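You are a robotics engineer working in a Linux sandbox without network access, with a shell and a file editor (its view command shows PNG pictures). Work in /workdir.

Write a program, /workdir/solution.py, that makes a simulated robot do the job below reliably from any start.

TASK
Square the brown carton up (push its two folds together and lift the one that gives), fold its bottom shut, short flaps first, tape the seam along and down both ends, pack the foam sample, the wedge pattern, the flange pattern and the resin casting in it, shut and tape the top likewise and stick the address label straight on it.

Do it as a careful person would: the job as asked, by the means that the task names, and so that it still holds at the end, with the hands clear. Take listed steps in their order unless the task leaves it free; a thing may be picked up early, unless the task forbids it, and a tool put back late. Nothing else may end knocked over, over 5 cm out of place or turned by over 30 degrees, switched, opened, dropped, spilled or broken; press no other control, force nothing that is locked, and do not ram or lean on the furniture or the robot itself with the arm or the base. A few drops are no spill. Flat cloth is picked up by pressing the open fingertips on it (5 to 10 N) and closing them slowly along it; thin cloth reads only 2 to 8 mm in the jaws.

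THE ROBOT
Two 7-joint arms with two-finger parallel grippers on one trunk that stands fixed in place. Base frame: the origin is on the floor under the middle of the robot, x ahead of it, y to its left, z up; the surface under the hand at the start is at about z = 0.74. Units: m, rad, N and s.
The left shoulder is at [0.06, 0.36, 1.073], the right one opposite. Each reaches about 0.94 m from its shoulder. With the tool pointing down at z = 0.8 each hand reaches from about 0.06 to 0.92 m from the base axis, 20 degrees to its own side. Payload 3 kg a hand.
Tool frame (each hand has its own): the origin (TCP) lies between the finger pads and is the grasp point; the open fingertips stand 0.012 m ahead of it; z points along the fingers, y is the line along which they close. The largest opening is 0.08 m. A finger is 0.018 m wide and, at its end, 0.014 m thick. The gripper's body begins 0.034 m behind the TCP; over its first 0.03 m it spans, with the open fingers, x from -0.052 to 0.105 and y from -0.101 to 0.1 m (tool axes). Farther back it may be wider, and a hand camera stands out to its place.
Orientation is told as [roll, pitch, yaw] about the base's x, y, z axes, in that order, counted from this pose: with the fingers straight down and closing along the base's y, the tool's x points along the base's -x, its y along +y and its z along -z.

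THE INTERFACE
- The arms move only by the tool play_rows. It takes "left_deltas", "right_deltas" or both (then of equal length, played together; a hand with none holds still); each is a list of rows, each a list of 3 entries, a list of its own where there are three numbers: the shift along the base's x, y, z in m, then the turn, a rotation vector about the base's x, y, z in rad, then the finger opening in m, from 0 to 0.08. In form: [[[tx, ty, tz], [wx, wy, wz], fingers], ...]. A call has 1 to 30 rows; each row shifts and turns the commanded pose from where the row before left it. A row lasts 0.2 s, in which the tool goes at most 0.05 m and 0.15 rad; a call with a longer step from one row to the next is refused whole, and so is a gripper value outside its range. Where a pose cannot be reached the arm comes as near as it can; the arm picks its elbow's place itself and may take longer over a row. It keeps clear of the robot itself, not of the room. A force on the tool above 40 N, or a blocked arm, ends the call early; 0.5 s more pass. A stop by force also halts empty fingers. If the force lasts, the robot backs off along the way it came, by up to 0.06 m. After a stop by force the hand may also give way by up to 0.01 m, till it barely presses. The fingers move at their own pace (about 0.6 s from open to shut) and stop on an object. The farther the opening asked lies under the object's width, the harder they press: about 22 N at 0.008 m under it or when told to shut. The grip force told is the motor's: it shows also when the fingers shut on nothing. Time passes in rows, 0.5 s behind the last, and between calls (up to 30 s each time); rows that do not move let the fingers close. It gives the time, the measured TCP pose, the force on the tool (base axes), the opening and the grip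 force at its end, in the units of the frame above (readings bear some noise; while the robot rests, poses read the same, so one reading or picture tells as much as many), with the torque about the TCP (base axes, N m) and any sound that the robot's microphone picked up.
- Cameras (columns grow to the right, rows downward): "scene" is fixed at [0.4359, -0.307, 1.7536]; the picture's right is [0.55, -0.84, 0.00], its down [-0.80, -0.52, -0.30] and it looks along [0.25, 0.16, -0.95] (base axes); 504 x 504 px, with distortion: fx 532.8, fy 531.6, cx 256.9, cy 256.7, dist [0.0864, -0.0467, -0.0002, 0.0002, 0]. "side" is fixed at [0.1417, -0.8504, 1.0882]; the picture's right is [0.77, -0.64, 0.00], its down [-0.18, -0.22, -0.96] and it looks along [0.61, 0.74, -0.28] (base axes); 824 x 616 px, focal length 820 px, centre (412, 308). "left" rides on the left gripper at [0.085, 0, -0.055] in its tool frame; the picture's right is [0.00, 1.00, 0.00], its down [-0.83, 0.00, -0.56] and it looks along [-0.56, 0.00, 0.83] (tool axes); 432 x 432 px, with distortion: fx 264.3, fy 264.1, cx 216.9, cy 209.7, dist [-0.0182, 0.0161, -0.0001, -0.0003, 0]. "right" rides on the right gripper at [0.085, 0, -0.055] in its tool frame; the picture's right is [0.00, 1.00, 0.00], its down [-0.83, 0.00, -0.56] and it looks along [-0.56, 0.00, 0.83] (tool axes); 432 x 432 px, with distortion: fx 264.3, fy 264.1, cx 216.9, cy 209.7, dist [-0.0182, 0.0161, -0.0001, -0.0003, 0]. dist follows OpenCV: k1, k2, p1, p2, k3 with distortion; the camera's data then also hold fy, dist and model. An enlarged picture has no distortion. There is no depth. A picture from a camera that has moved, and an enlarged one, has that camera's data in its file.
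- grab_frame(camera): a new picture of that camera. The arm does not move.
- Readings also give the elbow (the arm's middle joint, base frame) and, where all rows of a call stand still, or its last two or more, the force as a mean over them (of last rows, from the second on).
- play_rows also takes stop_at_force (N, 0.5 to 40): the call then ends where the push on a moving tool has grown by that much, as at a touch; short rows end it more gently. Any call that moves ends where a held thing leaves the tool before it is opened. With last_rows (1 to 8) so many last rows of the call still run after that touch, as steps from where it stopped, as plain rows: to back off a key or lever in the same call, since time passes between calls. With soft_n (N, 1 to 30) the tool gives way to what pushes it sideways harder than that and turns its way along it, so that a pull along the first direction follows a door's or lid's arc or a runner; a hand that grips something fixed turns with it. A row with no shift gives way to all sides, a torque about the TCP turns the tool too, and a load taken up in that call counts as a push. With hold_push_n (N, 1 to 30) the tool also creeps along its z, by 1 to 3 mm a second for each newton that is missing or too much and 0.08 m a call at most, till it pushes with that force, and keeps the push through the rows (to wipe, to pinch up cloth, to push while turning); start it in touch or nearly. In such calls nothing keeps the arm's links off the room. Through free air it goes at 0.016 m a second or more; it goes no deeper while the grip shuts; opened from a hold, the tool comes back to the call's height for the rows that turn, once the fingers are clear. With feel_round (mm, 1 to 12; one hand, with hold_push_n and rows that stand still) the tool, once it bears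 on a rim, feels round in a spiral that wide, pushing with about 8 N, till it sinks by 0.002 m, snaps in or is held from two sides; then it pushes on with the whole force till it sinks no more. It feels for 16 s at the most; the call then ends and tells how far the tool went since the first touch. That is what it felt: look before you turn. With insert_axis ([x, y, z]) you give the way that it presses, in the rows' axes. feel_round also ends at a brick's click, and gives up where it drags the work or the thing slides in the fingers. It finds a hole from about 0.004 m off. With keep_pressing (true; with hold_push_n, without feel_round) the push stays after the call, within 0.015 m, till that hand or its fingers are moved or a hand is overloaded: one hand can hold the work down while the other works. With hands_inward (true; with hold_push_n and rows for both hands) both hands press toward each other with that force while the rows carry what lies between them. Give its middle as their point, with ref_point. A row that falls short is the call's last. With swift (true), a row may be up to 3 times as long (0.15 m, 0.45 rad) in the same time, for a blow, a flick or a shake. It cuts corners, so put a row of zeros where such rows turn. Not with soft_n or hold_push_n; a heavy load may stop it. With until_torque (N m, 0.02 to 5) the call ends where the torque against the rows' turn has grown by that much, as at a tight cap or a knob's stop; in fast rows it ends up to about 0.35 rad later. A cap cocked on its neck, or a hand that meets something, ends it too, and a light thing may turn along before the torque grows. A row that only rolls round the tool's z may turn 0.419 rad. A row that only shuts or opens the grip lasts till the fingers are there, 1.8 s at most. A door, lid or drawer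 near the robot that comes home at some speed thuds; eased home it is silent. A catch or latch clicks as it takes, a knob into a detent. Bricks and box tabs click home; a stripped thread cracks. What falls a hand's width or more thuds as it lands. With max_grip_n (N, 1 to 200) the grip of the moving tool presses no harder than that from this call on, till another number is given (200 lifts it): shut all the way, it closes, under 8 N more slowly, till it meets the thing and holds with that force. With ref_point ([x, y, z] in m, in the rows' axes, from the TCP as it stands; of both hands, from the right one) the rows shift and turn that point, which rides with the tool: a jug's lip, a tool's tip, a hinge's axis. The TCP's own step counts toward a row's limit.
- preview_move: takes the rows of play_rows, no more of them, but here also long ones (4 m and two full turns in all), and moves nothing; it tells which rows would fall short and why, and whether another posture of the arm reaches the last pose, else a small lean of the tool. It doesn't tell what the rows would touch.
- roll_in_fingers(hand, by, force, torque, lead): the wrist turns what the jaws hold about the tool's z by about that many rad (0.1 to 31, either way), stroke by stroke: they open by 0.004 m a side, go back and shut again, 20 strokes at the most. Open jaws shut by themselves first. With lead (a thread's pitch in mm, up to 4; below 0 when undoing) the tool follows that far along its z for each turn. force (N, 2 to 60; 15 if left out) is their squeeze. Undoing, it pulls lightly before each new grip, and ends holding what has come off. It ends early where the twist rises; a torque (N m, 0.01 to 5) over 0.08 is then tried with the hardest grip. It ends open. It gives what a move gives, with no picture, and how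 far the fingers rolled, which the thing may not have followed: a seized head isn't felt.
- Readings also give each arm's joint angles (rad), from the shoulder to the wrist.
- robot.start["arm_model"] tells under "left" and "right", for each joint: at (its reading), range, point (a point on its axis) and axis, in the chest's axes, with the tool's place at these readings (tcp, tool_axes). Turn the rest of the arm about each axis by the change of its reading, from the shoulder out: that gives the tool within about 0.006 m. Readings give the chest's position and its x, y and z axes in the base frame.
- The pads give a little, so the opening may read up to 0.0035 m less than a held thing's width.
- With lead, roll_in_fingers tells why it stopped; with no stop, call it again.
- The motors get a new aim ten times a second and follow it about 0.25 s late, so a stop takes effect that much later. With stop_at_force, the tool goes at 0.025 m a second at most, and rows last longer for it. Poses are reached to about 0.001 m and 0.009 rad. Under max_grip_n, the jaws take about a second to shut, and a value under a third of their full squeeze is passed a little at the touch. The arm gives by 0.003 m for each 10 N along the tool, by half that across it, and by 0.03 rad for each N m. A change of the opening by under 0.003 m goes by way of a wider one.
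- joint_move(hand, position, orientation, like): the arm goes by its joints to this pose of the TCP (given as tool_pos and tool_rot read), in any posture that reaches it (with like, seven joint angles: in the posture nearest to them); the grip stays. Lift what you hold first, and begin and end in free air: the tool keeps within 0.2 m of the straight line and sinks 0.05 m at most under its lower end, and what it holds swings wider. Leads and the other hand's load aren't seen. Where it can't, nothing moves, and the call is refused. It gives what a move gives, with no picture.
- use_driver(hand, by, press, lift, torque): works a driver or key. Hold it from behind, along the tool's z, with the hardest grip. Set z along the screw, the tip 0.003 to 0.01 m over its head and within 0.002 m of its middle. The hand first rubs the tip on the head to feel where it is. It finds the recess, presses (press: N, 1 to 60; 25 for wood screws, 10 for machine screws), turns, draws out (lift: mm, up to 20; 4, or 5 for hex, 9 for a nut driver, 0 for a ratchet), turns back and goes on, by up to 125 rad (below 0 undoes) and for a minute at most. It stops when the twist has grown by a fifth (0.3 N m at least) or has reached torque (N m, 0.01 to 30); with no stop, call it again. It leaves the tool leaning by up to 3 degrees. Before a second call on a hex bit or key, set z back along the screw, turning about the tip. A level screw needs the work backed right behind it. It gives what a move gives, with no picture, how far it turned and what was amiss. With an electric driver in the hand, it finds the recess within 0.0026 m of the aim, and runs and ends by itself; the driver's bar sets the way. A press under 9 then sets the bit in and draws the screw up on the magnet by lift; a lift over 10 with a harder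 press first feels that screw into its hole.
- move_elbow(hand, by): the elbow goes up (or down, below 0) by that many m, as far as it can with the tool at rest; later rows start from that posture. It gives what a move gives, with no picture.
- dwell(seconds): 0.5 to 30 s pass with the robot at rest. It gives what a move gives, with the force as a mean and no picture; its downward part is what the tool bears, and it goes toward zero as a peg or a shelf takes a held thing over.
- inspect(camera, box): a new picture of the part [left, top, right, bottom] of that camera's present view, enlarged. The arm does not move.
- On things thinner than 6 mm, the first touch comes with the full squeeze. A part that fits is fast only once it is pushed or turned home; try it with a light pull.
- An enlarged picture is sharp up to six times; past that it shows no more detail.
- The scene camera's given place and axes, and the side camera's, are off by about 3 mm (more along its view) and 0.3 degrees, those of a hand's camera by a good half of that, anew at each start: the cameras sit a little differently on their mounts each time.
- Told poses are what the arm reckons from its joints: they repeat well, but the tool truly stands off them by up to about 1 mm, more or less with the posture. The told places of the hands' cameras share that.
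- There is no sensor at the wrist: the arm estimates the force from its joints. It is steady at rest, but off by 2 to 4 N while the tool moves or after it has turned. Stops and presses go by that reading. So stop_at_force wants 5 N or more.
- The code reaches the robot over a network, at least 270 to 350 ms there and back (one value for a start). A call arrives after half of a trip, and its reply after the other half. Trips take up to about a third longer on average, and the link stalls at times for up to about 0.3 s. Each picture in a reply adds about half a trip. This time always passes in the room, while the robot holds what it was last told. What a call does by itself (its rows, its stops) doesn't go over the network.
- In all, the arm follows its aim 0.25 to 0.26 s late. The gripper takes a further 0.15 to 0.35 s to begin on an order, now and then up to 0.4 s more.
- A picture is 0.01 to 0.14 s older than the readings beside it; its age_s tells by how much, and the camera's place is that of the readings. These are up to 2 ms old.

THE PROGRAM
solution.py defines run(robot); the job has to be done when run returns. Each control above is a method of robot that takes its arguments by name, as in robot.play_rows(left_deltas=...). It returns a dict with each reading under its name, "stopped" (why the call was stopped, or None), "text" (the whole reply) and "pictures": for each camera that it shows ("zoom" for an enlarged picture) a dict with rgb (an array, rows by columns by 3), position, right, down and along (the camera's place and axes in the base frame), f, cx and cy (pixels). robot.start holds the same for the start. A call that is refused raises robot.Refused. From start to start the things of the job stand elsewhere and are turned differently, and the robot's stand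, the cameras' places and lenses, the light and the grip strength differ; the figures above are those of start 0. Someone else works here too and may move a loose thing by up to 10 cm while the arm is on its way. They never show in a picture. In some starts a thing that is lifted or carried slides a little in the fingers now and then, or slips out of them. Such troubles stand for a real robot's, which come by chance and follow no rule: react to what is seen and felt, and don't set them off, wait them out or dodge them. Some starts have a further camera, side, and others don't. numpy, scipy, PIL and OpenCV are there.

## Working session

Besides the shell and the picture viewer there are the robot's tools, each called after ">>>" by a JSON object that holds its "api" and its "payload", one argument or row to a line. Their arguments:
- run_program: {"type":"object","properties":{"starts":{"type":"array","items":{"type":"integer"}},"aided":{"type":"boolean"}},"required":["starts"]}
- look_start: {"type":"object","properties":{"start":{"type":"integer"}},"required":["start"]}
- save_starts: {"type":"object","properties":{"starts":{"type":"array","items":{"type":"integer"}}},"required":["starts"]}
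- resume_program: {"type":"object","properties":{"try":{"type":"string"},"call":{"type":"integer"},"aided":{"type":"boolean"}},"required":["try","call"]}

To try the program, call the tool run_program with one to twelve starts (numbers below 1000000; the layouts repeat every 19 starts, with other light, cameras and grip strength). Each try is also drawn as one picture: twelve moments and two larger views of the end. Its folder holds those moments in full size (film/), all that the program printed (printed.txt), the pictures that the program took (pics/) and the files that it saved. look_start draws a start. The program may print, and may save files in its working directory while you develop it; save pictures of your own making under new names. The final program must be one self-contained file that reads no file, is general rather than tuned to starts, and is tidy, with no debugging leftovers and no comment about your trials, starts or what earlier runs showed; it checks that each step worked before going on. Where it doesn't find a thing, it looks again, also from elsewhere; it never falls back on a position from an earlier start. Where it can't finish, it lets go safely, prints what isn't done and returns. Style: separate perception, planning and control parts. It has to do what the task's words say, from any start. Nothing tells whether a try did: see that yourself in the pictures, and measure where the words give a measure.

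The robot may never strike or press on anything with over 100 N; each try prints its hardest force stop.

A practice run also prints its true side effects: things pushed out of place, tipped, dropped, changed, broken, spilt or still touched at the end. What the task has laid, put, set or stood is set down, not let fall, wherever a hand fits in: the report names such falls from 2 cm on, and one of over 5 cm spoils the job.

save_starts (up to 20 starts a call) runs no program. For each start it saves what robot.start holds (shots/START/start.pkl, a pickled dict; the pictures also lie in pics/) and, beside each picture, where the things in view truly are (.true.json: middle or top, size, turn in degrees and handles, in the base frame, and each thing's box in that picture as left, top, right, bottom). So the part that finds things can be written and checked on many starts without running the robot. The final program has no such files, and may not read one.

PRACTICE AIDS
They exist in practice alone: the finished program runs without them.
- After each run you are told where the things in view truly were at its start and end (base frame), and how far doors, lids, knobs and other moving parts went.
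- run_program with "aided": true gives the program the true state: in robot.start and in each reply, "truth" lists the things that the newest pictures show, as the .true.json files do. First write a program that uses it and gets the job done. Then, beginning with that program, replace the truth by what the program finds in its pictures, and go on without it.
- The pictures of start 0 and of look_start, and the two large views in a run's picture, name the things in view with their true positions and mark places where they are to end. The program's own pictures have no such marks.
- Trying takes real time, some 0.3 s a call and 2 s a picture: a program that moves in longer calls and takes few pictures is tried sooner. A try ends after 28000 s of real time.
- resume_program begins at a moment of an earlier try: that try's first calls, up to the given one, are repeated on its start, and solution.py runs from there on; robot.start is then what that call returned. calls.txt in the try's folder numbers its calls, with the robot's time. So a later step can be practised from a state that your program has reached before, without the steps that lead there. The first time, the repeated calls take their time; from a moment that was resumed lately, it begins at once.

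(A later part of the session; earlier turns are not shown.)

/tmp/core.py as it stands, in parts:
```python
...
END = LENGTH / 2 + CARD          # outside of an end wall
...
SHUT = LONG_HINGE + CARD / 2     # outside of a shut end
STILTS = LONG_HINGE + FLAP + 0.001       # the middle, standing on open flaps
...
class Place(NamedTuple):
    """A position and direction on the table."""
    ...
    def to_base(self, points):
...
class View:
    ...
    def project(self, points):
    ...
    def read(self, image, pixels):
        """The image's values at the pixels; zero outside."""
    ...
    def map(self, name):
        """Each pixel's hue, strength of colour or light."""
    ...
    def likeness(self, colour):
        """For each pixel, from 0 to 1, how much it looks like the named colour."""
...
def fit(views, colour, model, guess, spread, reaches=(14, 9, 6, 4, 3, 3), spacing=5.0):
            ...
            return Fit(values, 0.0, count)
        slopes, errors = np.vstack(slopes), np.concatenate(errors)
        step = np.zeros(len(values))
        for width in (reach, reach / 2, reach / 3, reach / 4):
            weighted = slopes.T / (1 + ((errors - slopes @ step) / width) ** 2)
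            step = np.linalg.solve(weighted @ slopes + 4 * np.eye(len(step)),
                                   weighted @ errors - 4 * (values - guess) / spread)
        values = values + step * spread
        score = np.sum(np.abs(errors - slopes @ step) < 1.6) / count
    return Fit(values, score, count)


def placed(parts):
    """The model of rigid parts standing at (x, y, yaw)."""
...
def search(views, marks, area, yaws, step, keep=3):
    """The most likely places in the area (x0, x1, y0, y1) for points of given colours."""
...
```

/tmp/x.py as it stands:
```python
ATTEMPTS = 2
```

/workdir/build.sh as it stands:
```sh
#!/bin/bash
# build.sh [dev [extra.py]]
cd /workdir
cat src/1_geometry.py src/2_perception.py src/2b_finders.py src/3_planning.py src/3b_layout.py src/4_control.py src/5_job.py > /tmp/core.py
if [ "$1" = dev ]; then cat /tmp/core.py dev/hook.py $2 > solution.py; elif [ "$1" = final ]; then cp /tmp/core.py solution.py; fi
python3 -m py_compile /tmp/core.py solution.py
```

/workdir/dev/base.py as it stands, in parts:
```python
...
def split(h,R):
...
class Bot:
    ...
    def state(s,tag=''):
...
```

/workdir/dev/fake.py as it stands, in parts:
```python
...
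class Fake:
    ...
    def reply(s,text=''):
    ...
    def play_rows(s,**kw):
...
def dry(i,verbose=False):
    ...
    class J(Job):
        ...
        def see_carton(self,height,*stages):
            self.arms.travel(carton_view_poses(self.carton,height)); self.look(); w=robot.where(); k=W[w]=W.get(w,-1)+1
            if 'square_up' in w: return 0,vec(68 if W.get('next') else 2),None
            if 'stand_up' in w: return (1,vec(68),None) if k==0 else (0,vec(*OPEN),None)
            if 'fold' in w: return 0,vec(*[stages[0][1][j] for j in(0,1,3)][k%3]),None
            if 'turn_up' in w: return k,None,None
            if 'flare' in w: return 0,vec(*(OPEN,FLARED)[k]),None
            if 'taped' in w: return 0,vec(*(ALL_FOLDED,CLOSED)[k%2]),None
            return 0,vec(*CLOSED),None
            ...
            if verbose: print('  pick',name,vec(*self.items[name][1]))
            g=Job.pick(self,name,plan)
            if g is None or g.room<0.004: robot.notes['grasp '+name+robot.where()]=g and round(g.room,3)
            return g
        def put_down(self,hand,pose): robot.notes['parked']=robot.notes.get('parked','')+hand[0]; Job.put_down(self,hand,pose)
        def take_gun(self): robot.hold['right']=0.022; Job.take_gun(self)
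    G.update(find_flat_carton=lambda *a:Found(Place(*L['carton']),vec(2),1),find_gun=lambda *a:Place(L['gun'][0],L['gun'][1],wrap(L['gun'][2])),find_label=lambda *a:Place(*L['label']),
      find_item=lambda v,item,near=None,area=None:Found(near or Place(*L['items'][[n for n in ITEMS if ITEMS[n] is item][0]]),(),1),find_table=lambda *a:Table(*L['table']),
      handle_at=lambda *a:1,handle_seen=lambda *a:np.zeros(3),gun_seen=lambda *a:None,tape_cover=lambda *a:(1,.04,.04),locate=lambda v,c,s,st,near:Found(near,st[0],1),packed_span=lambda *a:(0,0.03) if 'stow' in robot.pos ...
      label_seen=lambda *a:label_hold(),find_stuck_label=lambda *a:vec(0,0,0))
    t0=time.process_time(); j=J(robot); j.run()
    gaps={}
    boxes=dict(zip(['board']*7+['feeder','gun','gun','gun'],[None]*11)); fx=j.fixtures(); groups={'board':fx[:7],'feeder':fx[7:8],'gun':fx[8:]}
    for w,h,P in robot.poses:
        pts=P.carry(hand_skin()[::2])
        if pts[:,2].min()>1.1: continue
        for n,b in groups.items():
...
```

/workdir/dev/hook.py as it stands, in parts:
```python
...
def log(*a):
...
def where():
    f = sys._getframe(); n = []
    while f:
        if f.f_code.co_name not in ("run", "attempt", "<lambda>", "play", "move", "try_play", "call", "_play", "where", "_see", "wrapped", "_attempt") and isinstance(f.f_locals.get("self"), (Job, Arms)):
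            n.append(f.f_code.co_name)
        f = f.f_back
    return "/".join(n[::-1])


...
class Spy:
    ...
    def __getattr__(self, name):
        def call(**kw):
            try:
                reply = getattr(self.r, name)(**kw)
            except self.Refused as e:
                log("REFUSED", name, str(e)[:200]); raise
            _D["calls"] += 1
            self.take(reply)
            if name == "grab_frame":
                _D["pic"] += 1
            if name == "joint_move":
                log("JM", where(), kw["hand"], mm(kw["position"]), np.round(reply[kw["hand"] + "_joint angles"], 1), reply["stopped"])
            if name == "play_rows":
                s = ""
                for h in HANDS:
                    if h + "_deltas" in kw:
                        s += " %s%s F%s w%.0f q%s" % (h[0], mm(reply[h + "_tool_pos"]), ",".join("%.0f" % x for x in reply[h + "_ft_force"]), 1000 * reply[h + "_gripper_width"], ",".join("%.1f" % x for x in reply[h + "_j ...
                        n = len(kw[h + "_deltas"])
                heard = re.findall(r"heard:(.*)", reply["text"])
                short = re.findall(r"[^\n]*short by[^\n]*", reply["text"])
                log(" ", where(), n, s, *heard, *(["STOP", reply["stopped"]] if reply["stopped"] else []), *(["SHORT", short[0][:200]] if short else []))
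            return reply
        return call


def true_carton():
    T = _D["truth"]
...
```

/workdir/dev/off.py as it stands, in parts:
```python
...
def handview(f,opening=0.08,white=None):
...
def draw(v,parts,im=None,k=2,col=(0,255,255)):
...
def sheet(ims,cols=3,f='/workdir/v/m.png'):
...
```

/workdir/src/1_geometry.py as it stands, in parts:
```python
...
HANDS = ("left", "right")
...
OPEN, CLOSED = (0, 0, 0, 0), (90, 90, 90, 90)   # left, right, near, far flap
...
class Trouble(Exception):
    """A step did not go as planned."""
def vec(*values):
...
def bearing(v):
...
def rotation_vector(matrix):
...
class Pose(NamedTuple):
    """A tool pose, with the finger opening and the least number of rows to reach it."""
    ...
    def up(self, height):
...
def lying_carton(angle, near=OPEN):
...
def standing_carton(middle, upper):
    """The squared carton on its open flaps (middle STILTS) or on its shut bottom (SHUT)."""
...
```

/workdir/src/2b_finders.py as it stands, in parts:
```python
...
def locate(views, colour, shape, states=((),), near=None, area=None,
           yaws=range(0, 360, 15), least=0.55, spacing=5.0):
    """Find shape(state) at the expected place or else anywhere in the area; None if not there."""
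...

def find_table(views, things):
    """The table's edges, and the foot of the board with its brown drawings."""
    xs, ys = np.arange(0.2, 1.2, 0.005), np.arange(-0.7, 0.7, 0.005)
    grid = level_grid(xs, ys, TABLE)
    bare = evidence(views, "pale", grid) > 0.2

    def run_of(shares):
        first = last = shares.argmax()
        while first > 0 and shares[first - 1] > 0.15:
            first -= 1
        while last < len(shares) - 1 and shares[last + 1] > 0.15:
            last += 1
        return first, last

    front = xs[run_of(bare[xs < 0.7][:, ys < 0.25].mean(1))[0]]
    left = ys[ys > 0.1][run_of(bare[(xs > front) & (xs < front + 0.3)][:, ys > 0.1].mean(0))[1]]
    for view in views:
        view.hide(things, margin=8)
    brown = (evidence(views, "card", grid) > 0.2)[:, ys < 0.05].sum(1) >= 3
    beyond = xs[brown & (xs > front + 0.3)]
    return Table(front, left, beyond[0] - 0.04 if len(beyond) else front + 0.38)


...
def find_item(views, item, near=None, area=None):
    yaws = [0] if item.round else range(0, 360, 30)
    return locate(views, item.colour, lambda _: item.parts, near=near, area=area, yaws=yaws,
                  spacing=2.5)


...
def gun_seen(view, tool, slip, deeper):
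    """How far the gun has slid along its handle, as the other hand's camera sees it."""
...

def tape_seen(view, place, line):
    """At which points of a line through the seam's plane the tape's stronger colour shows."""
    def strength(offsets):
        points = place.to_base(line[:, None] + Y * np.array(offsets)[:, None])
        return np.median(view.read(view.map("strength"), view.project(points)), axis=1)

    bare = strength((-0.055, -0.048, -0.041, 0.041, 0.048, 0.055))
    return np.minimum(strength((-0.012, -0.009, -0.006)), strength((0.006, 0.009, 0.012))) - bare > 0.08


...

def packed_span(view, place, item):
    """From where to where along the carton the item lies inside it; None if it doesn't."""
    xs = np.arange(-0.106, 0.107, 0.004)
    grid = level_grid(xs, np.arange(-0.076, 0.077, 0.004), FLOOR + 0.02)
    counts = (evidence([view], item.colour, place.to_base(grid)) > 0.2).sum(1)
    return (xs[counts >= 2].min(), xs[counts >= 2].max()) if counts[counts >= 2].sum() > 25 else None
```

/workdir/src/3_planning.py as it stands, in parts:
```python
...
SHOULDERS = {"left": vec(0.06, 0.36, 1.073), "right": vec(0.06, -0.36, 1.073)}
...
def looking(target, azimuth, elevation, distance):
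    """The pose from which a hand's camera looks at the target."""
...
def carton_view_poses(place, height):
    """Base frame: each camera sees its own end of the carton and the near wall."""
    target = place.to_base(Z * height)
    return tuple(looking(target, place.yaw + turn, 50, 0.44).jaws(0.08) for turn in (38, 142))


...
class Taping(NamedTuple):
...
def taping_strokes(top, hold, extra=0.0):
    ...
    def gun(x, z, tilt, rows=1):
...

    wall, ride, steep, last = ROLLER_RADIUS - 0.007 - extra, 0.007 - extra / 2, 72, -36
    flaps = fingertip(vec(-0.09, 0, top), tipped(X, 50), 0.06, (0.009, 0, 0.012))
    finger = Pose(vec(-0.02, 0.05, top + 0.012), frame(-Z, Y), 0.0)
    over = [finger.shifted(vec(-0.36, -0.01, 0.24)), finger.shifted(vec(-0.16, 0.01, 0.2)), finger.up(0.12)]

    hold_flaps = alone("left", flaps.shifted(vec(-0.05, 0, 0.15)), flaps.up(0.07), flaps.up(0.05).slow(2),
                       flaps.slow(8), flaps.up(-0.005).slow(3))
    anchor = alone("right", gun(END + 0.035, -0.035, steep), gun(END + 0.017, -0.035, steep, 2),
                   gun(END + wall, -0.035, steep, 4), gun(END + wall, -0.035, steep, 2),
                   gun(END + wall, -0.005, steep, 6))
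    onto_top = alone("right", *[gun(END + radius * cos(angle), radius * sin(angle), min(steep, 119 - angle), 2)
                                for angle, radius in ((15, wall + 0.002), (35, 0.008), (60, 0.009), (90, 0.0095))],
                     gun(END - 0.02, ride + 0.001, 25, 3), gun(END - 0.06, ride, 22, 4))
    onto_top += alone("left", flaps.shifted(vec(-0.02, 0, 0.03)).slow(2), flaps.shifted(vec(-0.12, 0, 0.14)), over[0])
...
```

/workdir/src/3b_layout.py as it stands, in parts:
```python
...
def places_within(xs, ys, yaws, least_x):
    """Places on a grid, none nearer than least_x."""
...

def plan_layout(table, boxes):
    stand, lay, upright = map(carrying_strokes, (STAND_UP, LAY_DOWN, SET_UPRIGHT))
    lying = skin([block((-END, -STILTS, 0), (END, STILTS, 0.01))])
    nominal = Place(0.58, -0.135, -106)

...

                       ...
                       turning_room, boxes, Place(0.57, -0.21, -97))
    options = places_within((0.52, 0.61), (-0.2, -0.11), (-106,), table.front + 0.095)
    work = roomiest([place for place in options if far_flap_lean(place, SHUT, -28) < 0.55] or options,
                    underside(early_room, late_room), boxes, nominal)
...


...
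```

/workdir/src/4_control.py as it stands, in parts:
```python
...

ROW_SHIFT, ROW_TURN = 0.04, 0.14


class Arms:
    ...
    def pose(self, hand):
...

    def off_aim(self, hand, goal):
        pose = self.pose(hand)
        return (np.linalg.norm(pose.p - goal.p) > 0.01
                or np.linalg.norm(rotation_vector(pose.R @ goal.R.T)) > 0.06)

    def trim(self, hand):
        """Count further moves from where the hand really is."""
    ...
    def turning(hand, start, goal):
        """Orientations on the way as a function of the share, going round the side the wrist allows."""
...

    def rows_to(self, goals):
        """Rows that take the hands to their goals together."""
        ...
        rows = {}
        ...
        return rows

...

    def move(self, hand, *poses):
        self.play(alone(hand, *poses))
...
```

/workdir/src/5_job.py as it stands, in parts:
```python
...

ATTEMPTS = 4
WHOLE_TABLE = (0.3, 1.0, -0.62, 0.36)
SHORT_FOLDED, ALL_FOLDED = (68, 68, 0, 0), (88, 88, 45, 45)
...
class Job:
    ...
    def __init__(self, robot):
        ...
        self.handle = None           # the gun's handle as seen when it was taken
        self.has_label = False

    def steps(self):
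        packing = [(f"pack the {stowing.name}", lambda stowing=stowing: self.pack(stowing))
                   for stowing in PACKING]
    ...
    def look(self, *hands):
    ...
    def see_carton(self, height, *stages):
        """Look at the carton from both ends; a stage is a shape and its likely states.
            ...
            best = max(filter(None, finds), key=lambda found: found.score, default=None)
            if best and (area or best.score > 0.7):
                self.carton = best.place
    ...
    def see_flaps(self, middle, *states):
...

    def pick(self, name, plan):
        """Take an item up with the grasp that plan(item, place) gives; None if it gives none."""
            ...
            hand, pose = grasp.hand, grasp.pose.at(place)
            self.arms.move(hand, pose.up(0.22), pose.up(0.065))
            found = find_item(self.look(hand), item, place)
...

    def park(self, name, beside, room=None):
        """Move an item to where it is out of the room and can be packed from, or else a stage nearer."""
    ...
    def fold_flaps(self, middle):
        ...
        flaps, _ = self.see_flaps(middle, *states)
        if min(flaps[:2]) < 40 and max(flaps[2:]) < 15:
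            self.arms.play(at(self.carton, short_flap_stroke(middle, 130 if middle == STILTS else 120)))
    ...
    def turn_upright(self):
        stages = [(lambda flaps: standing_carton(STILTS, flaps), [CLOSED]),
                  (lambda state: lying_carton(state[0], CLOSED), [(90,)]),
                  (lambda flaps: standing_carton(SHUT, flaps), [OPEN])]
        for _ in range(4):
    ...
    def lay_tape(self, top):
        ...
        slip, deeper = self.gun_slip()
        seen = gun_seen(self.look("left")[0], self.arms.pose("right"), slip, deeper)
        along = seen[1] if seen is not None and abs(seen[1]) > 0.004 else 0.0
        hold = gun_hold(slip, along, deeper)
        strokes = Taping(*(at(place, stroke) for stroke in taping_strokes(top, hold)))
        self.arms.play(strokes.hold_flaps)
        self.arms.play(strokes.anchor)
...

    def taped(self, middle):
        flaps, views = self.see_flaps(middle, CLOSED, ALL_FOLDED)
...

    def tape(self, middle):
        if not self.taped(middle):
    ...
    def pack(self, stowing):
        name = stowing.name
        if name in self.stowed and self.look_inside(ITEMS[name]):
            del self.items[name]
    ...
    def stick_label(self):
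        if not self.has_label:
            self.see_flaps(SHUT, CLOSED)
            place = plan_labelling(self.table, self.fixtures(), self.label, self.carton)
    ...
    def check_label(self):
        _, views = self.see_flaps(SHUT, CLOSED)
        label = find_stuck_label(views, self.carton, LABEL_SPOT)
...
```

View /workdir/v/m.png

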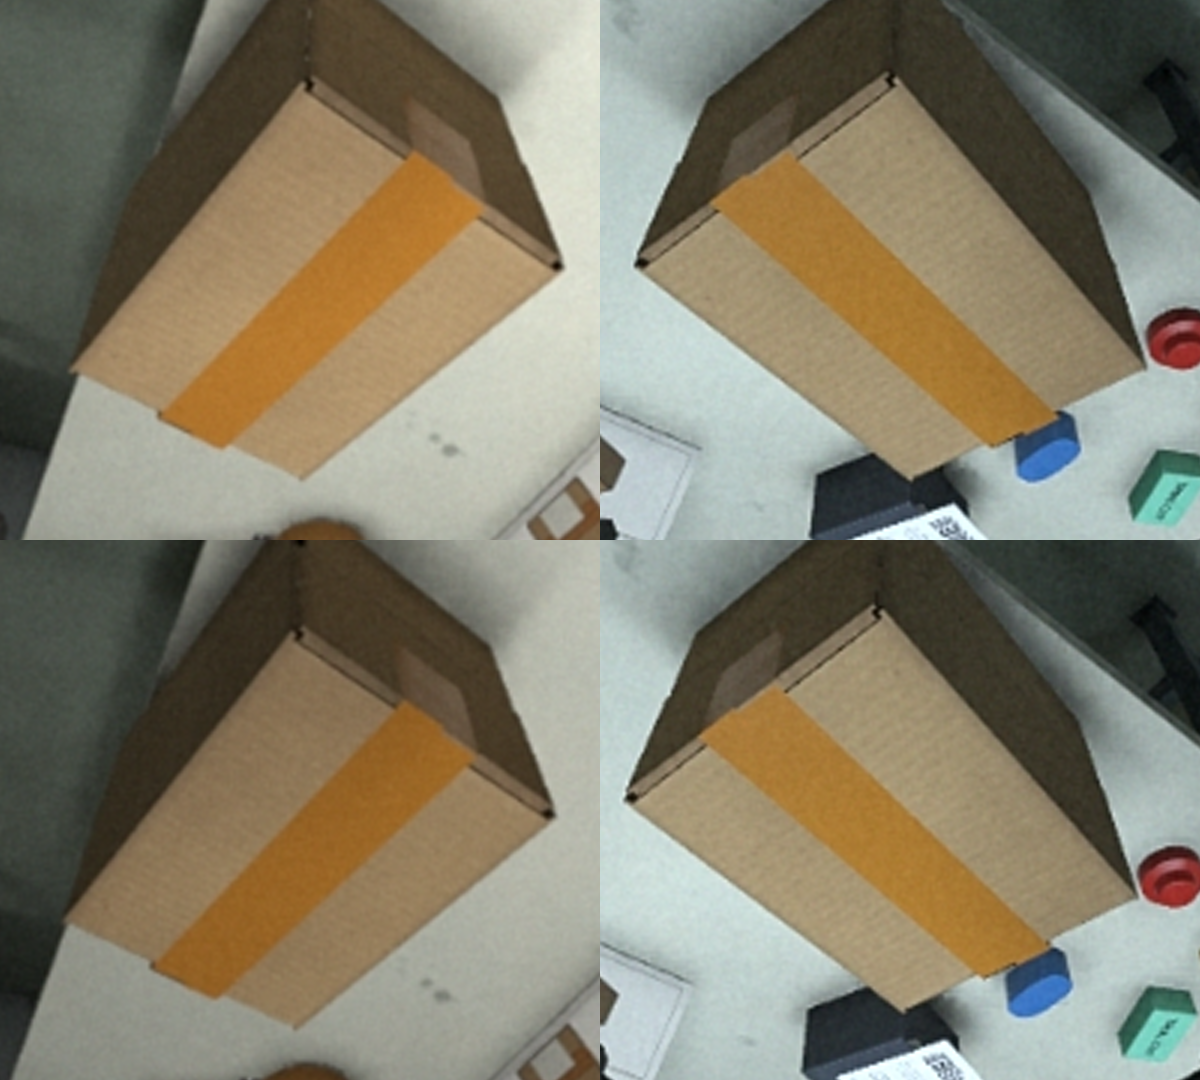

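```bash
cd /workdir && cat >> dev/off.py <<'E'
def picfile(run,call):
    """file of the picture taken in this call of a fresh try"""
    calls=[l.split() for l in open(f'/workdir/runs/{run}/calls.txt') if l[0].isdigit()]
    n=sum(c[3] in('grab_frame','inspect') for c in calls if int(c[0])<=call and int(c[0])>first_call(run))
    return sorted(f for f in glob.glob(f'/workdir/runs/{run}/pics/*.png') if '/000_' not in f)[n-1]
def first_call(run):
    return int(open(f'/workdir/runs/{run}/log.txt').readline()[1:].split()[0])
def sees(run,pat='SEE '):
    for l in open(f'/workdir/runs/{run}/log.txt'):
        if re.search(pat,l) and ' SEE ' in l and 'FAIL' not in l:
            w=l.split(); c=int(w[0][1:]); x,y,a=map(float,w[4].split(',')); yield c,Place(x/1000,y/1000,a),[handview(picfile(run,c-1)),handview(picfile(run,c))],l
E
cat > /tmp/t4.py <<'E'
exec(open('/workdir/dev/off.py').read())
np.set_printoptions(precision=2)
for s in(0,1,3,8):
    c,place,views,l=list(sees(f'043_start{s}','taped'))[-1]
    for view,side in zip(views,(-1,1)):
        def col(line,offs):
            pts=place.to_base(line[:,None]+Y*np.array(offs)[:,None]); return np.median(np.log(view.read(view.rgb,view.project(pts))+2),axis=1)
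        line=np.array([(side*END,0,STILTS+SHUT-d) for d in np.arange(0.008,0.07,0.006)])
        bare=col(line,(-0.055,-0.048,-0.041,-0.034,0.034,0.041,0.048,0.055)); t=col(line,(-.014,-.008,-.002,.002,.008,.014))
        print(s,side,'R',(t-bare)[:,0],'at20',(t-bare)[2])
    line=np.array([(x,0,STILTS+SHUT) for x in(0.05,)]); print('  top',col(line,(-.012,-.008,.008,.012))-col(line,(-.05,-.04,.04,.05)))
E
python3 /tmp/t4.py
```

```text
0 -1 R [0.42 0.36 0.34 0.33 0.34 0.35 0.35 0.33 0.26 0.13 0.01] at20 [0.34 0.34 0.46]
0 1 R [0.28 0.32 0.35 0.38 0.35 0.24 0.07 0.02 0.02 0.02 0.02] at20 [0.35 0.37 0.54]
  top [[ 0.03 -0.19 -0.82]]
1 -1 R [0.37 0.35 0.33 0.31 0.31 0.33 0.32 0.3  0.26 0.16 0.03] at20 [0.33 0.33 0.45]
1 1 R [ 0.31  0.3   0.33  0.33  0.29  0.18  0.03  0.01 -0.   -0.03  0.  ] at20 [0.33 0.33 0.5 ]
  top [[ 0.06 -0.17 -0.85]]
3 -1 R [ 0.38  0.36  0.33  0.32  0.34  0.33  0.31  0.27  0.15  0.04 -0.  ] at20 [0.33 0.31 0.41]
3 1 R [0.36 0.39 0.36 0.36 0.36 0.37 0.39 0.33 0.23 0.09 0.02] at20 [0.36 0.38 0.54]
  top [[ 0.04 -0.18 -0.83]]
8 -1 R [ 0.36  0.34  0.33  0.33  0.34  0.32  0.29  0.22  0.08  0.01 -0.01] at20 [0.33 0.33 0.43]
8 1 R [ 0.34  0.33  0.32  0.31  0.33  0.33  0.29  0.16  0.03 -0.01 -0.01] at20 [0.32 0.33 0.47]
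  top [[ 0.03 -0.2  -0.77]]
```

```bash
cd /workdir && for s in 0 1 3 5 8 12; do echo $s $(stat -c %y runs/043_start$s/ck0.pkl runs/043_start$s/ck5.pkl runs/043_start$s/log.txt 2>/dev/null| cut -c12-19); done; grep -rh "short by" runs/0[0-3]*/log.txt | head -2 | cut -c1-600; grep -h -E " SEE |FIND_ITEM|FIND_GUN|GUN_SEEN" runs/043_start{0,1,3}/log.txt | grep -E "GUN_SEEN|SEE (stand_up|fold)" | sed -e 's/ cpu.*//' -e 's/.*see_carton//' | cut -c1-110
```

```text
0 10:47:31 10:52:22 10:57:39
1 10:46:56 10:51:05 10:55:34
3 10:46:55 10:52:43 10:56:01
5 10:46:56 10:49:01
8 10:47:31 10:52:00 10:57:03
12 10:46:55 10:49:26
   > left hand out of reach, approached as far as the arm can: row 7 (row 7: the arm is stretched; short by 0.004 m and 0.017 rad)
   > left hand out of reach, approached as far as the arm can: row 10 (row 10: the arm is stretched; short by 0.019 m and 0.017 rad)
[60 144] SEE stand_up 571,-253,-98.9 stage 1 [64.] score 0.95 d-1.0,0.0,0.1 h0 a63 None
[71 177] SEE stand_up 555,-109,-104.9 stage 0 [-3.  3. -1.  2.] score 0.71 d1.1,-0.6,0.1 h129 a86 [0. 0. 0. 0.
[77 183] SEE fold_flaps/see_flaps 555,-109,-105.3 stage 0 [-3.  3. -1.  2.] score 0.70 d1.2,-0.4,-0.3 h129 a86
[82 199] SEE fold_flaps/see_flaps 554,-111,-104.8 stage 0 [70. 68. -1.  1.] score 0.81 d0.2,-1.1,0.2 h129 a87 
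[89 229] SEE fold_flaps/see_flaps 554,-109,-104.8 stage 0 [88. 88. 44. 89.] score 0.83 d-1.1,-0.5,-0.8 h129 a8
[103 254] GUN_SEEN [-2.033 -0.001  0.001  0.001]
[141 361] GUN_SEEN [-2.487  0.     0.001  0.002]
[43 108] SEE stand_up 518,-188,-99.6 stage 1 [64.] score 0.83 d1.2,1.6,-0.6 h0 a64 None
[49 132] SEE stand_up 576,-169,-106.6 stage 0 [-1. -1. -1. -1.] score 0.84 d0.5,0.2,-0.6 h129 a87 [ 0. -0.  0.
[52 135] SEE fold_flaps/see_flaps 576,-169,-106.6 stage 0 [-0. -1. -1. -0.] score 0.83 d0.5,0.2,-0.6 h129 a87 
[57 149] SEE fold_flaps/see_flaps 576,-169,-105.8 stage 0 [68. 67. -0. -0.] score 0.86 d0.0,-1.6,-0.8 h129 a88
[64 178] SEE fold_flaps/see_flaps 577,-166,-106.4 stage 0 [87. 87. 42. 42.] score 0.86 d0.1,0.1,-0.4 h129 a89 
[78 203] GUN_SEEN [-0.694 -0.002  0.     0.002]
[116 315] GUN_SEEN [-0.952 -0.003  0.     0.002]
[65 180] SEE stand_up 611,-236,-91.8 stage 1 [65.] score 0.75 d1.6,-1.6,0.2 h0 a64 None
[75 206] SEE stand_up 561,-138,-106.9 stage 0 [-1.  1. -1. -0.] score 0.66 d1.0,-0.2,-1.9 h129 a86 [ 0. -0.  0
[81 211] SEE fold_flaps/see_flaps 560,-138,-106.9 stage 0 [-1.  0. -0. -0.] score 0.64 d0.6,-0.4,-1.9 h129 a86
[89 230] SEE fold_flaps/see_flaps 560,-140,-104.9 stage 0 [67. 43. -2. -2.] score 0.65 d0.7,-0.9,0.1 h129 a87 
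[99 262] SEE fold_flaps/see_flaps 562,-140,-104.0 stage 0 [85. 86. 42. 39.] score 0.71 d2.7,1.0,1.0 h129 a88 [
[136 328] GUN_SEEN [-1.158 -0.005  0.005 -0.002]
```

```bash
cd /workdir && cat > dev/ed.py <<'E'
G='/workdir/src/1_geometry.py'; V='/workdir/src/2_perception.py'; F='/workdir/src/2b_finders.py'; P='/workdir/src/3_planning.py'; L='/workdir/src/3b_layout.py'; C='/workdir/src/4_control.py'; J='/workdir/src/5_job.py'; H='/workdir/dev/hook.py'
def sub(f,a,b,n=1):
    s=open(f).read(); assert s.count(a)>=1,(f,a); open(f,'w').write(s.replace(a,b) if n==0 else s.replace(a,b,n))
def span(f,a,b,new):
    """replace from the start of a to the start of b (b None = end of file)"""
    s=open(f).read(); i=s.index(a); j=len(s) if b is None else s.index(b,i+1); open(f,'w').write(s[:i]+new+s[j:])
E
python3 - <<'E'
exec(open('/workdir/dev/ed.py').read())
span(F,'def tape_seen(','def packed_span','''def tape_tint(view, place, line):
    """How the colour beside a line in the seam's plane differs from that of the bare card farther out."""
    def colour(*offsets):
        points = place.to_base(line[:, None] + Y * vec(*offsets)[:, None])
        return np.median(np.log(view.read(view.rgb, view.project(points)) + 2), axis=1)

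    bare = colour(-0.055, -0.048, -0.041, 0.041, 0.048, 0.055)
    return np.stack([colour(-0.012, -0.009, -0.006), colour(0.006, 0.009, 0.012)]) - bare


def tape_cover(views, place, top):
    """The share of the seam under tape, and the lengths of the left and the right tail."""
    depths = np.arange(0.008, 0.041, 0.004)
    seam, tails = [], []
    for view, side in zip(views, (-1, 1)):
        tint = tape_tint(view, place, np.array([(side * x, 0, top) for x in np.arange(0.005, 0.105, 0.01)]))
        seam.append((tint[..., 0] - tint[..., 2]).min(0) > 0.3)
        tint = tape_tint(view, place, np.array([(side * END, 0, top - depth) for depth in depths]))
        tail = np.linalg.norm(tint, axis=-1).min(0) > 0.25
        tails.append(depths[tail].max() if tail[:3].sum() >= 2 else 0.0)
    return np.mean(seam), *tails


''')
sub(P,'''    return tuple(looking(target, place.yaw + turn, 50, 0.44)''','''    yaw = np.clip(place.yaw, -115, -85)
    return tuple(looking(target, yaw + turn, 50, 0.44)''')
sub(P,'-0.035, steep','-0.04, steep',0)
sub(P,'gun(END + wall, -0.005, steep, 6)','gun(END + wall, -0.005, steep, 7)')
sub(L,'''    options = places_within((0.52, 0.61), (-0.2, -0.11), (-106,), table.front + 0.095)
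''','''    options = [place._replace(yaw=work_yaw(place))
               for place in places_within((0.52, 0.61), (-0.2, -0.11), (0,), table.front + 0.095)]
''')
sub(L,'def plan_layout(','''def work_yaw(place):
    """The right wrist can hold the tape gun only at some angle to the line from its shoulder."""
    return min(-107, bearing(place.origin - SHOULDERS["right"]) - 131)


def plan_layout(''')
sub(L,'Place(0.58, -0.135, -106)','Place(0.58, -0.125, -107)')
span(C,'    def rows_to(','    def move(','''    def divided(self, stroke):
        """The stroke with a pose for each moving hand in each row."""
        now = {hand: self.aim[hand] for index, hand in enumerate(HANDS) if any(pair[index] for pair in stroke)}
        rows = []
        for pair in stroke:
            goals = {hand: pair[HANDS.index(hand)] or now[hand] for hand in now}
            ways = {hand: self.turning(hand, now[hand], goal) for hand, goal in goals.items()}
            count = max(max(goal.rows, np.linalg.norm(goal.p - now[hand].p) / ROW_SHIFT,
                            *(np.linalg.norm(rotation_vector(ways[hand](s + 0.01) @ ways[hand](s).T))
                              * 100 / ROW_TURN for s in (0, 0.5, 0.99))) for hand, goal in goals.items())
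            for share in np.linspace(0, 1, int(np.ceil(count - 1e-6)) + 1)[1:]:
                rows.append({hand: Pose(now[hand].p + share * (goal.p - now[hand].p), ways[hand](share),
                                        float(now[hand].grip if goal.grip is None else goal.grip))
                             for hand, goal in goals.items()})
            now = rows[-1]
        return rows

    def send(self, rows, **options):
        """Play up to 30 rows, and give the number of those that were begun."""
        deltas = {}
        for hand in rows[0]:
            poses = [self.aim[hand]] + [row[hand] for row in rows]
            deltas[f"{hand}_deltas"] = [[(b.p - a.p).tolist(), rotation_vector(b.R @ a.R.T).tolist(), b.grip]
                                        for a, b in zip(poses, poses[1:])]
        self.reply = self.robot.play_rows(**deltas, **options)
        for line in re.findall(r"heard:(.*)", self.reply["text"]):
            self.sounds += re.findall(r"\\w+", line)
        ended = re.search(r"(?:stopped in|arm can:) row (\\d+)", f"{self.reply['stopped']} {self.reply['text']}")
        count = min(int(ended.group(1)), len(rows)) if ended else len(rows)
        self.aim.update(rows[count - 1])
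        return count

    def play(self, stroke, **options):
        """Play a stroke in the base frame; raise Trouble if it is stopped or falls well short."""
        rows, self.sounds = self.divided(stroke), []
        for _ in range(len(rows) // 30 + SHORTFALLS):
            rows = rows[self.send(rows[:30], **options):]
            short = re.findall(r"(left|right) hand out of reach", self.reply["text"])
            astray = any(self.off_aim(hand, self.aim[hand], 0.02) for hand in short)
            for hand in HANDS if self.reply["stopped"] else short:
                self.trim(hand)
            if self.reply["stopped"] or astray:
                break
            if not rows:
                return
            rows = self.divided([tuple(map(row.get, HANDS)) for row in rows])
        raise Trouble(self.reply["stopped"] or "a pose is out of reach")

''')
sub(C,'ROW_SHIFT, ROW_TURN = 0.04, 0.14\n','ROW_SHIFT, ROW_TURN = 0.04, 0.14\nSHORTFALLS = 8                   # small ones that a stroke may have\n')
sub(C,'def off_aim(self, hand, goal):','def off_aim(self, hand, goal, distance=0.01):')
sub(C,'> 0.01\n                or np.linalg.norm(rotation_vector(pose.R @ goal.R.T)) > 0.06)','> distance\n                or np.linalg.norm(rotation_vector(pose.R @ goal.R.T)) > 6 * distance)')
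sub(J,'ATTEMPTS = 4','ATTEMPTS = 6')
sub(J,'best.score > 0.7','best.score > 0.62')
sub(J,'min(flaps[:2]) < 40','min(flaps[:2]) < 32',0)
sub(J,'''        self.has_label = False

''','''        self.has_label = False
        self.lift = 0.11             # at which items are carried

''')
s=open(J).read(); a=s.index('    def pick('); b=s.index('    def park(')
t=s[a:b].replace('self.arms.move(hand, pose.up(0.22), pose.up(0.065))','self.arms.move(hand, pose.up(self.lift + 0.02), pose.up(0.065))').replace('up(0.22)','up(self.lift)')
open(J,'w').write(s[:a]+t+s[b:])
sub(J,'''        name = stowing.name
        if name in''','''        name, self.lift = stowing.name, 0.21
        if name in''')
span(J,'    def taped(','    def tape(','''    def see_shut_carton(self, middle):
        """Gives the views; the long flaps may stand up, but their angle is not measured."""
        shapes = [standing_carton(middle, flaps) for flaps in (CLOSED, ALL_FOLDED)]
        return self.see_carton(middle + 0.02, *[(lambda _, parts=parts: parts, [()]) for parts in shapes])[2]

    def taped(self, middle):
        seam, left, right = tape_cover(self.see_shut_carton(middle), self.carton, middle + SHUT)
        return seam > 0.85 and min(left, right) > 0.026

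''')
sub(J,'_, views = self.see_flaps(SHUT, CLOSED)','views = self.see_shut_carton(SHUT)')
sub(J,'self.see_flaps(SHUT, CLOSED)','self.see_shut_carton(SHUT)',0)
sub(J,'''        stages = [(lambda flaps: standing_carton(STILTS, flaps), [CLOSED]),
                  (lambda state: lying_carton(state[0], CLOSED), [(90,)]),
''','''        stages = [rigid(standing_carton(STILTS, CLOSED)), rigid(lying_carton(90, CLOSED)),
''')
sub(J,'''        shapes = [standing_carton(middle, flaps) for flaps in (CLOSED, ALL_FOLDED)]
        return self.see_carton(middle + 0.02, *[(lambda _, parts=parts: parts, [()]) for parts in shapes])[2]
''','''        stages = [rigid(standing_carton(middle, flaps)) for flaps in (CLOSED, ALL_FOLDED)]
        return self.see_carton(middle + 0.02, *stages)[2]
''')
sub(F,'def find_table(','''def rigid(parts):
    """The shape and the states of a thing that has no moving parts."""
    return lambda _: parts, [()]


def find_table(''')
sub(F,'locate(views, item.colour, lambda _: item.parts, near=near, area=area, yaws=yaws,\n                  spacing=2.5)','locate(views, item.colour, *rigid(item.parts), near, area, yaws, spacing=2.5)')
sub(J,'''        seen = gun_seen(self.look("left")[0], self.arms.pose("right"), slip, deeper)
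        along = seen[1] if seen is not None and abs(seen[1]) > 0.004 else 0.0
''','''        seen = gun_seen(self.look("left")[0], self.arms.pose("right"), slip, deeper)
        along = seen[1] if seen is not None and abs(seen[1]) > 0.007 else 0.0
        if abs(slip) > 16 or deeper > 0.01 or abs(along) > 0.018:
            raise Trouble("the tape gun has slid in the fingers")
''')
sub(H,'''short = re.findall(r"[^\\n]*short by[^\\n]*", reply["text"])''','''short = re.findall(r"[^\\n]*short by[^\\n]*", reply["text"])
                if short:
                    open("short.txt", "a").write(reply["text"] + "\\n")
                    short = [re.sub(r"hand out of reach.*?\\(", "", short[0])]''')
sub(H,'"where", "_see",','"where", "_see", "send",')
E
echo "ATTEMPTS = 3" > /tmp/x.py && ./build.sh dev /tmp/x.py && sed -i "s/return 0,vec(\*(ALL_FOLDED,CLOSED)\[k%2\]),None/return 0,None,k%2/; s/tape_cover=lambda \*a:(1,.04,.04)/tape_cover=lambda v,*a:(v,.04,.04)/" dev/fake.py && python3 dev/fake.py n 3 17 | cut -c1-250; cat > /tmp/t4.py <<'E'
exec(open('/workdir/dev/off.py').read())
for s in(0,1,3,8):
    for c,place,views,l in list(sees(f'043_start{s}','taped'))[:2]+list(sees(f'043_start{s}','taped'))[-1:]:
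        r=[locate(views,'card',*rigid(standing_carton(STILTS,f)),place) for f in(CLOSED,ALL_FOLDED)]
        print(s,c,[x and round(x.score,2) for x in r],np.round(tape_cover(views,max(filter(None,r),key=lambda f:f.score).place,STILTS+SHUT),3))
E
python3 /tmp/t4.py
```

```text
All done.
3 t651 calls 175 cpu 13 S 0.605,-0.240,-92 M 0.560,-0.210,-97 W 0.555,-0.125,-107 L 0.560,-0.150,-100 {'feeder:make_rooml': 0.0} {'parked': 'llll', 'grasp foam samplemake_room/park/pick': np.float64(-0.001)}
All done.
17 t622 calls 163 cpu 8 S 0.545,-0.240,-92 M 0.485,-0.225,-97 W 0.520,-0.125,-107 L 0.515,-0.225,-100 {'feeder:stand_upl': -0.001, 'feeder:turn_uprightl': 0.0, 'feeder:stick_labell': 0.005} {'parked': 'll'}
0 92 [np.float64(0.72), np.float64(0.75)] [0. 0. 0.]
0 121 [np.float64(0.85), np.float64(0.74)] [1.   0.04 0.04]
0 158 [np.float64(0.85), np.float64(0.76)] [1.   0.04 0.04]
1 67 [np.float64(0.72), np.float64(0.84)] [0. 0. 0.]
1 96 [np.float64(0.85), np.float64(0.79)] [1.    0.04  0.036]
1 105 [np.float64(0.85), np.float64(0.78)] [1.    0.04  0.036]
3 105 [np.float64(0.62), np.float64(0.66)] [0. 0. 0.]
3 125 [np.float64(0.63), np.float64(0.66)] [0. 0. 0.]
3 153 [np.float64(0.6), np.float64(0.58)] [1.   0.04 0.04]
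8 85 [np.float64(0.61), np.float64(0.67)] [0. 0. 0.]
8 113 [np.float64(0.68), np.float64(0.64)] [1.   0.04 0.04]
8 150 [np.float64(0.67), np.float64(0.64)] [1.   0.04 0.04]
```

```bash
cd /workdir && cat > /tmp/t5.py <<'E'
exec(open('/workdir/dev/off.py').read())
c,place,views,l=list(sees('043_start3','taped'))[-1]
r=locate(views,'card',*rigid(standing_carton(STILTS,CLOSED)),place); parts=placed(standing_carton(STILTS,CLOSED))(r.place); ims=[]
for v in views:
    ims+=[draw(v,parts,k=2)[150:650,150:700],cv2.resize((np.dstack([v.likeness('card')]*3)*255).astype(np.uint8),None,fx=2,fy=2)[150:650,150:700]]
    for p in((-.1135,0.05,0.1),(.1135,0.05,0.1),(0,-.0835,0.1),(0,.05,.18)):
        px=v.project(r.place.to_base(vec(*p)))[None]; print(p,v.read(v.rgb,px),[np.round(v.read(v.map(n),px),2) for n in('hue','strength','light')],v.white)
sheet(ims,2)
E
python3 /tmp/t5.py
```

```text
(-0.1135, 0.05, 0.1) [[84.984 67.737 44.625]] [array([37.45], dtype=float32), array([0.38], dtype=float32), array([0.35], dtype=float32)] [196.412 188.289 167.529]
(0.1135, 0.05, 0.1) [[190.324 119.598  42.092]] [array([41.53], dtype=float32), array([1.1], dtype=float32), array([0.62], dtype=float32)] [196.412 188.289 167.529]
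(0, -0.0835, 0.1) [[67.026 54.647 37.186]] [array([37.67], dtype=float32), array([0.33], dtype=float32), array([0.28], dtype=float32)] [196.412 188.289 167.529]
(0, 0.05, 0.18) [[185.401 147.264 102.694]] [array([34.08], dtype=float32), array([0.36], dtype=float32), array([0.78], dtype=float32)] [196.412 188.289 167.529]
(-0.1135, 0.05, 0.1) [[207.35  125.222  44.063]] [array([41.48], dtype=float32), array([1.07], dtype=float32), array([0.61], dtype=float32)] [218.506 199.485 173.181]
(0.1135, 0.05, 0.1) [[82.55  59.76  36.928]] [array([35.66], dtype=float32), array([0.44], dtype=float32), array([0.3], dtype=float32)] [218.506 199.485 173.181]
(0, -0.0835, 0.1) [[72.226 54.861 37.363]] [array([34.05], dtype=float32), array([0.32], dtype=float32), array([0.27], dtype=float32)] [218.506 199.485 173.181]
(0, 0.05, 0.18) [[204.105 152.803 105.014]] [array([32.52], dtype=float32), array([0.36], dtype=float32), array([0.77], dtype=float32)] [218.506 199.485 173.181]
```

View /workdir/v/m.png

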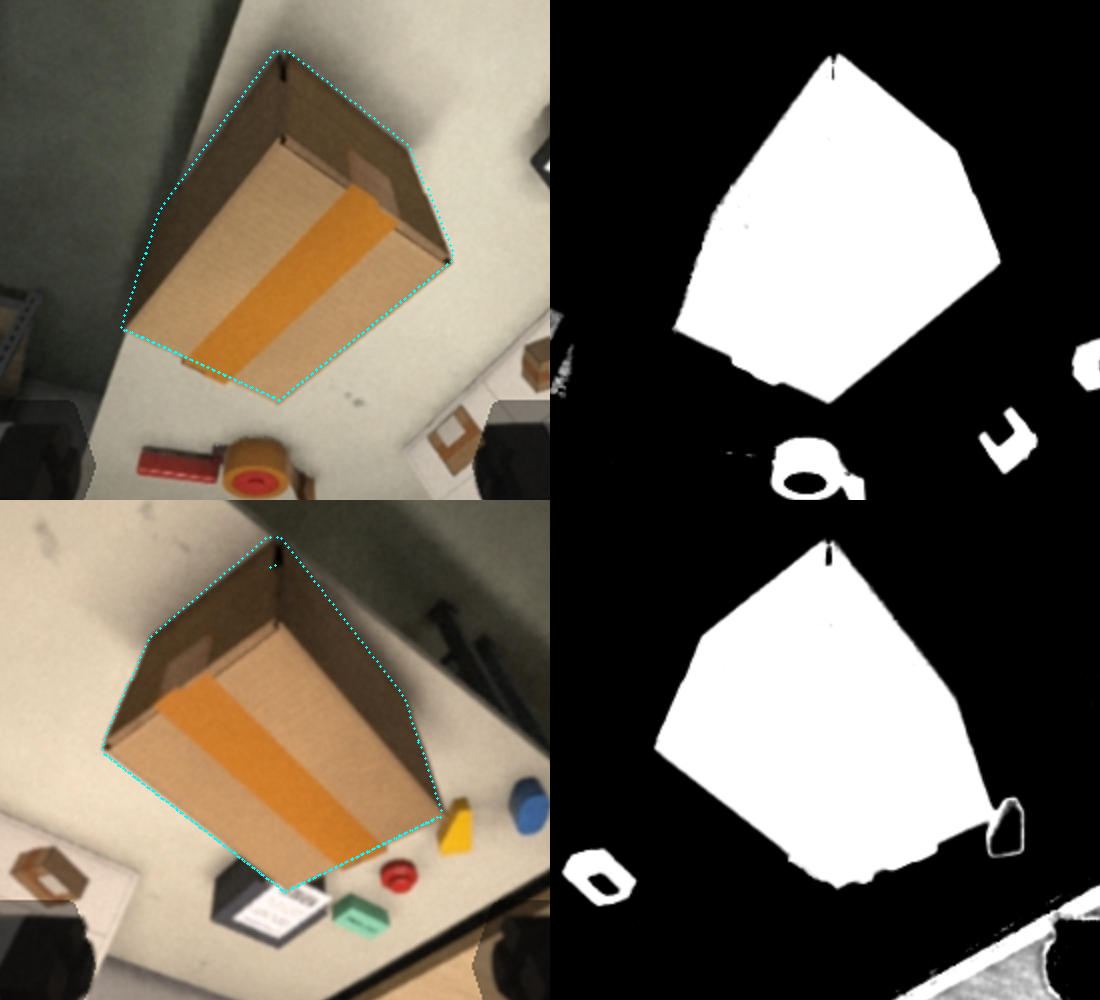

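```bash
cd /workdir && python3 - <<'E'
exec(open('/workdir/dev/ed.py').read())
sub(V,'< 1.6) / count','< max(1.6, spacing / 2)) / count')
sub(J,'best.score > 0.62','best.score > 0.7')
E
./build.sh dev /tmp/x.py && python3 /tmp/t4.py | sed 's/np.float64//g' | tail -6
```

```text
3 105 [(0.8), (0.88)] [0. 0. 0.]
3 125 [(0.81), (0.89)] [0. 0. 0.]
3 153 [(0.88), (0.79)] [1.   0.04 0.04]
8 85 [(0.69), (0.85)] [0. 0. 0.]
8 113 [(0.7), (0.69)] [1.   0.04 0.04]
8 150 [(0.7), (0.69)] [1.   0.04 0.04]
```

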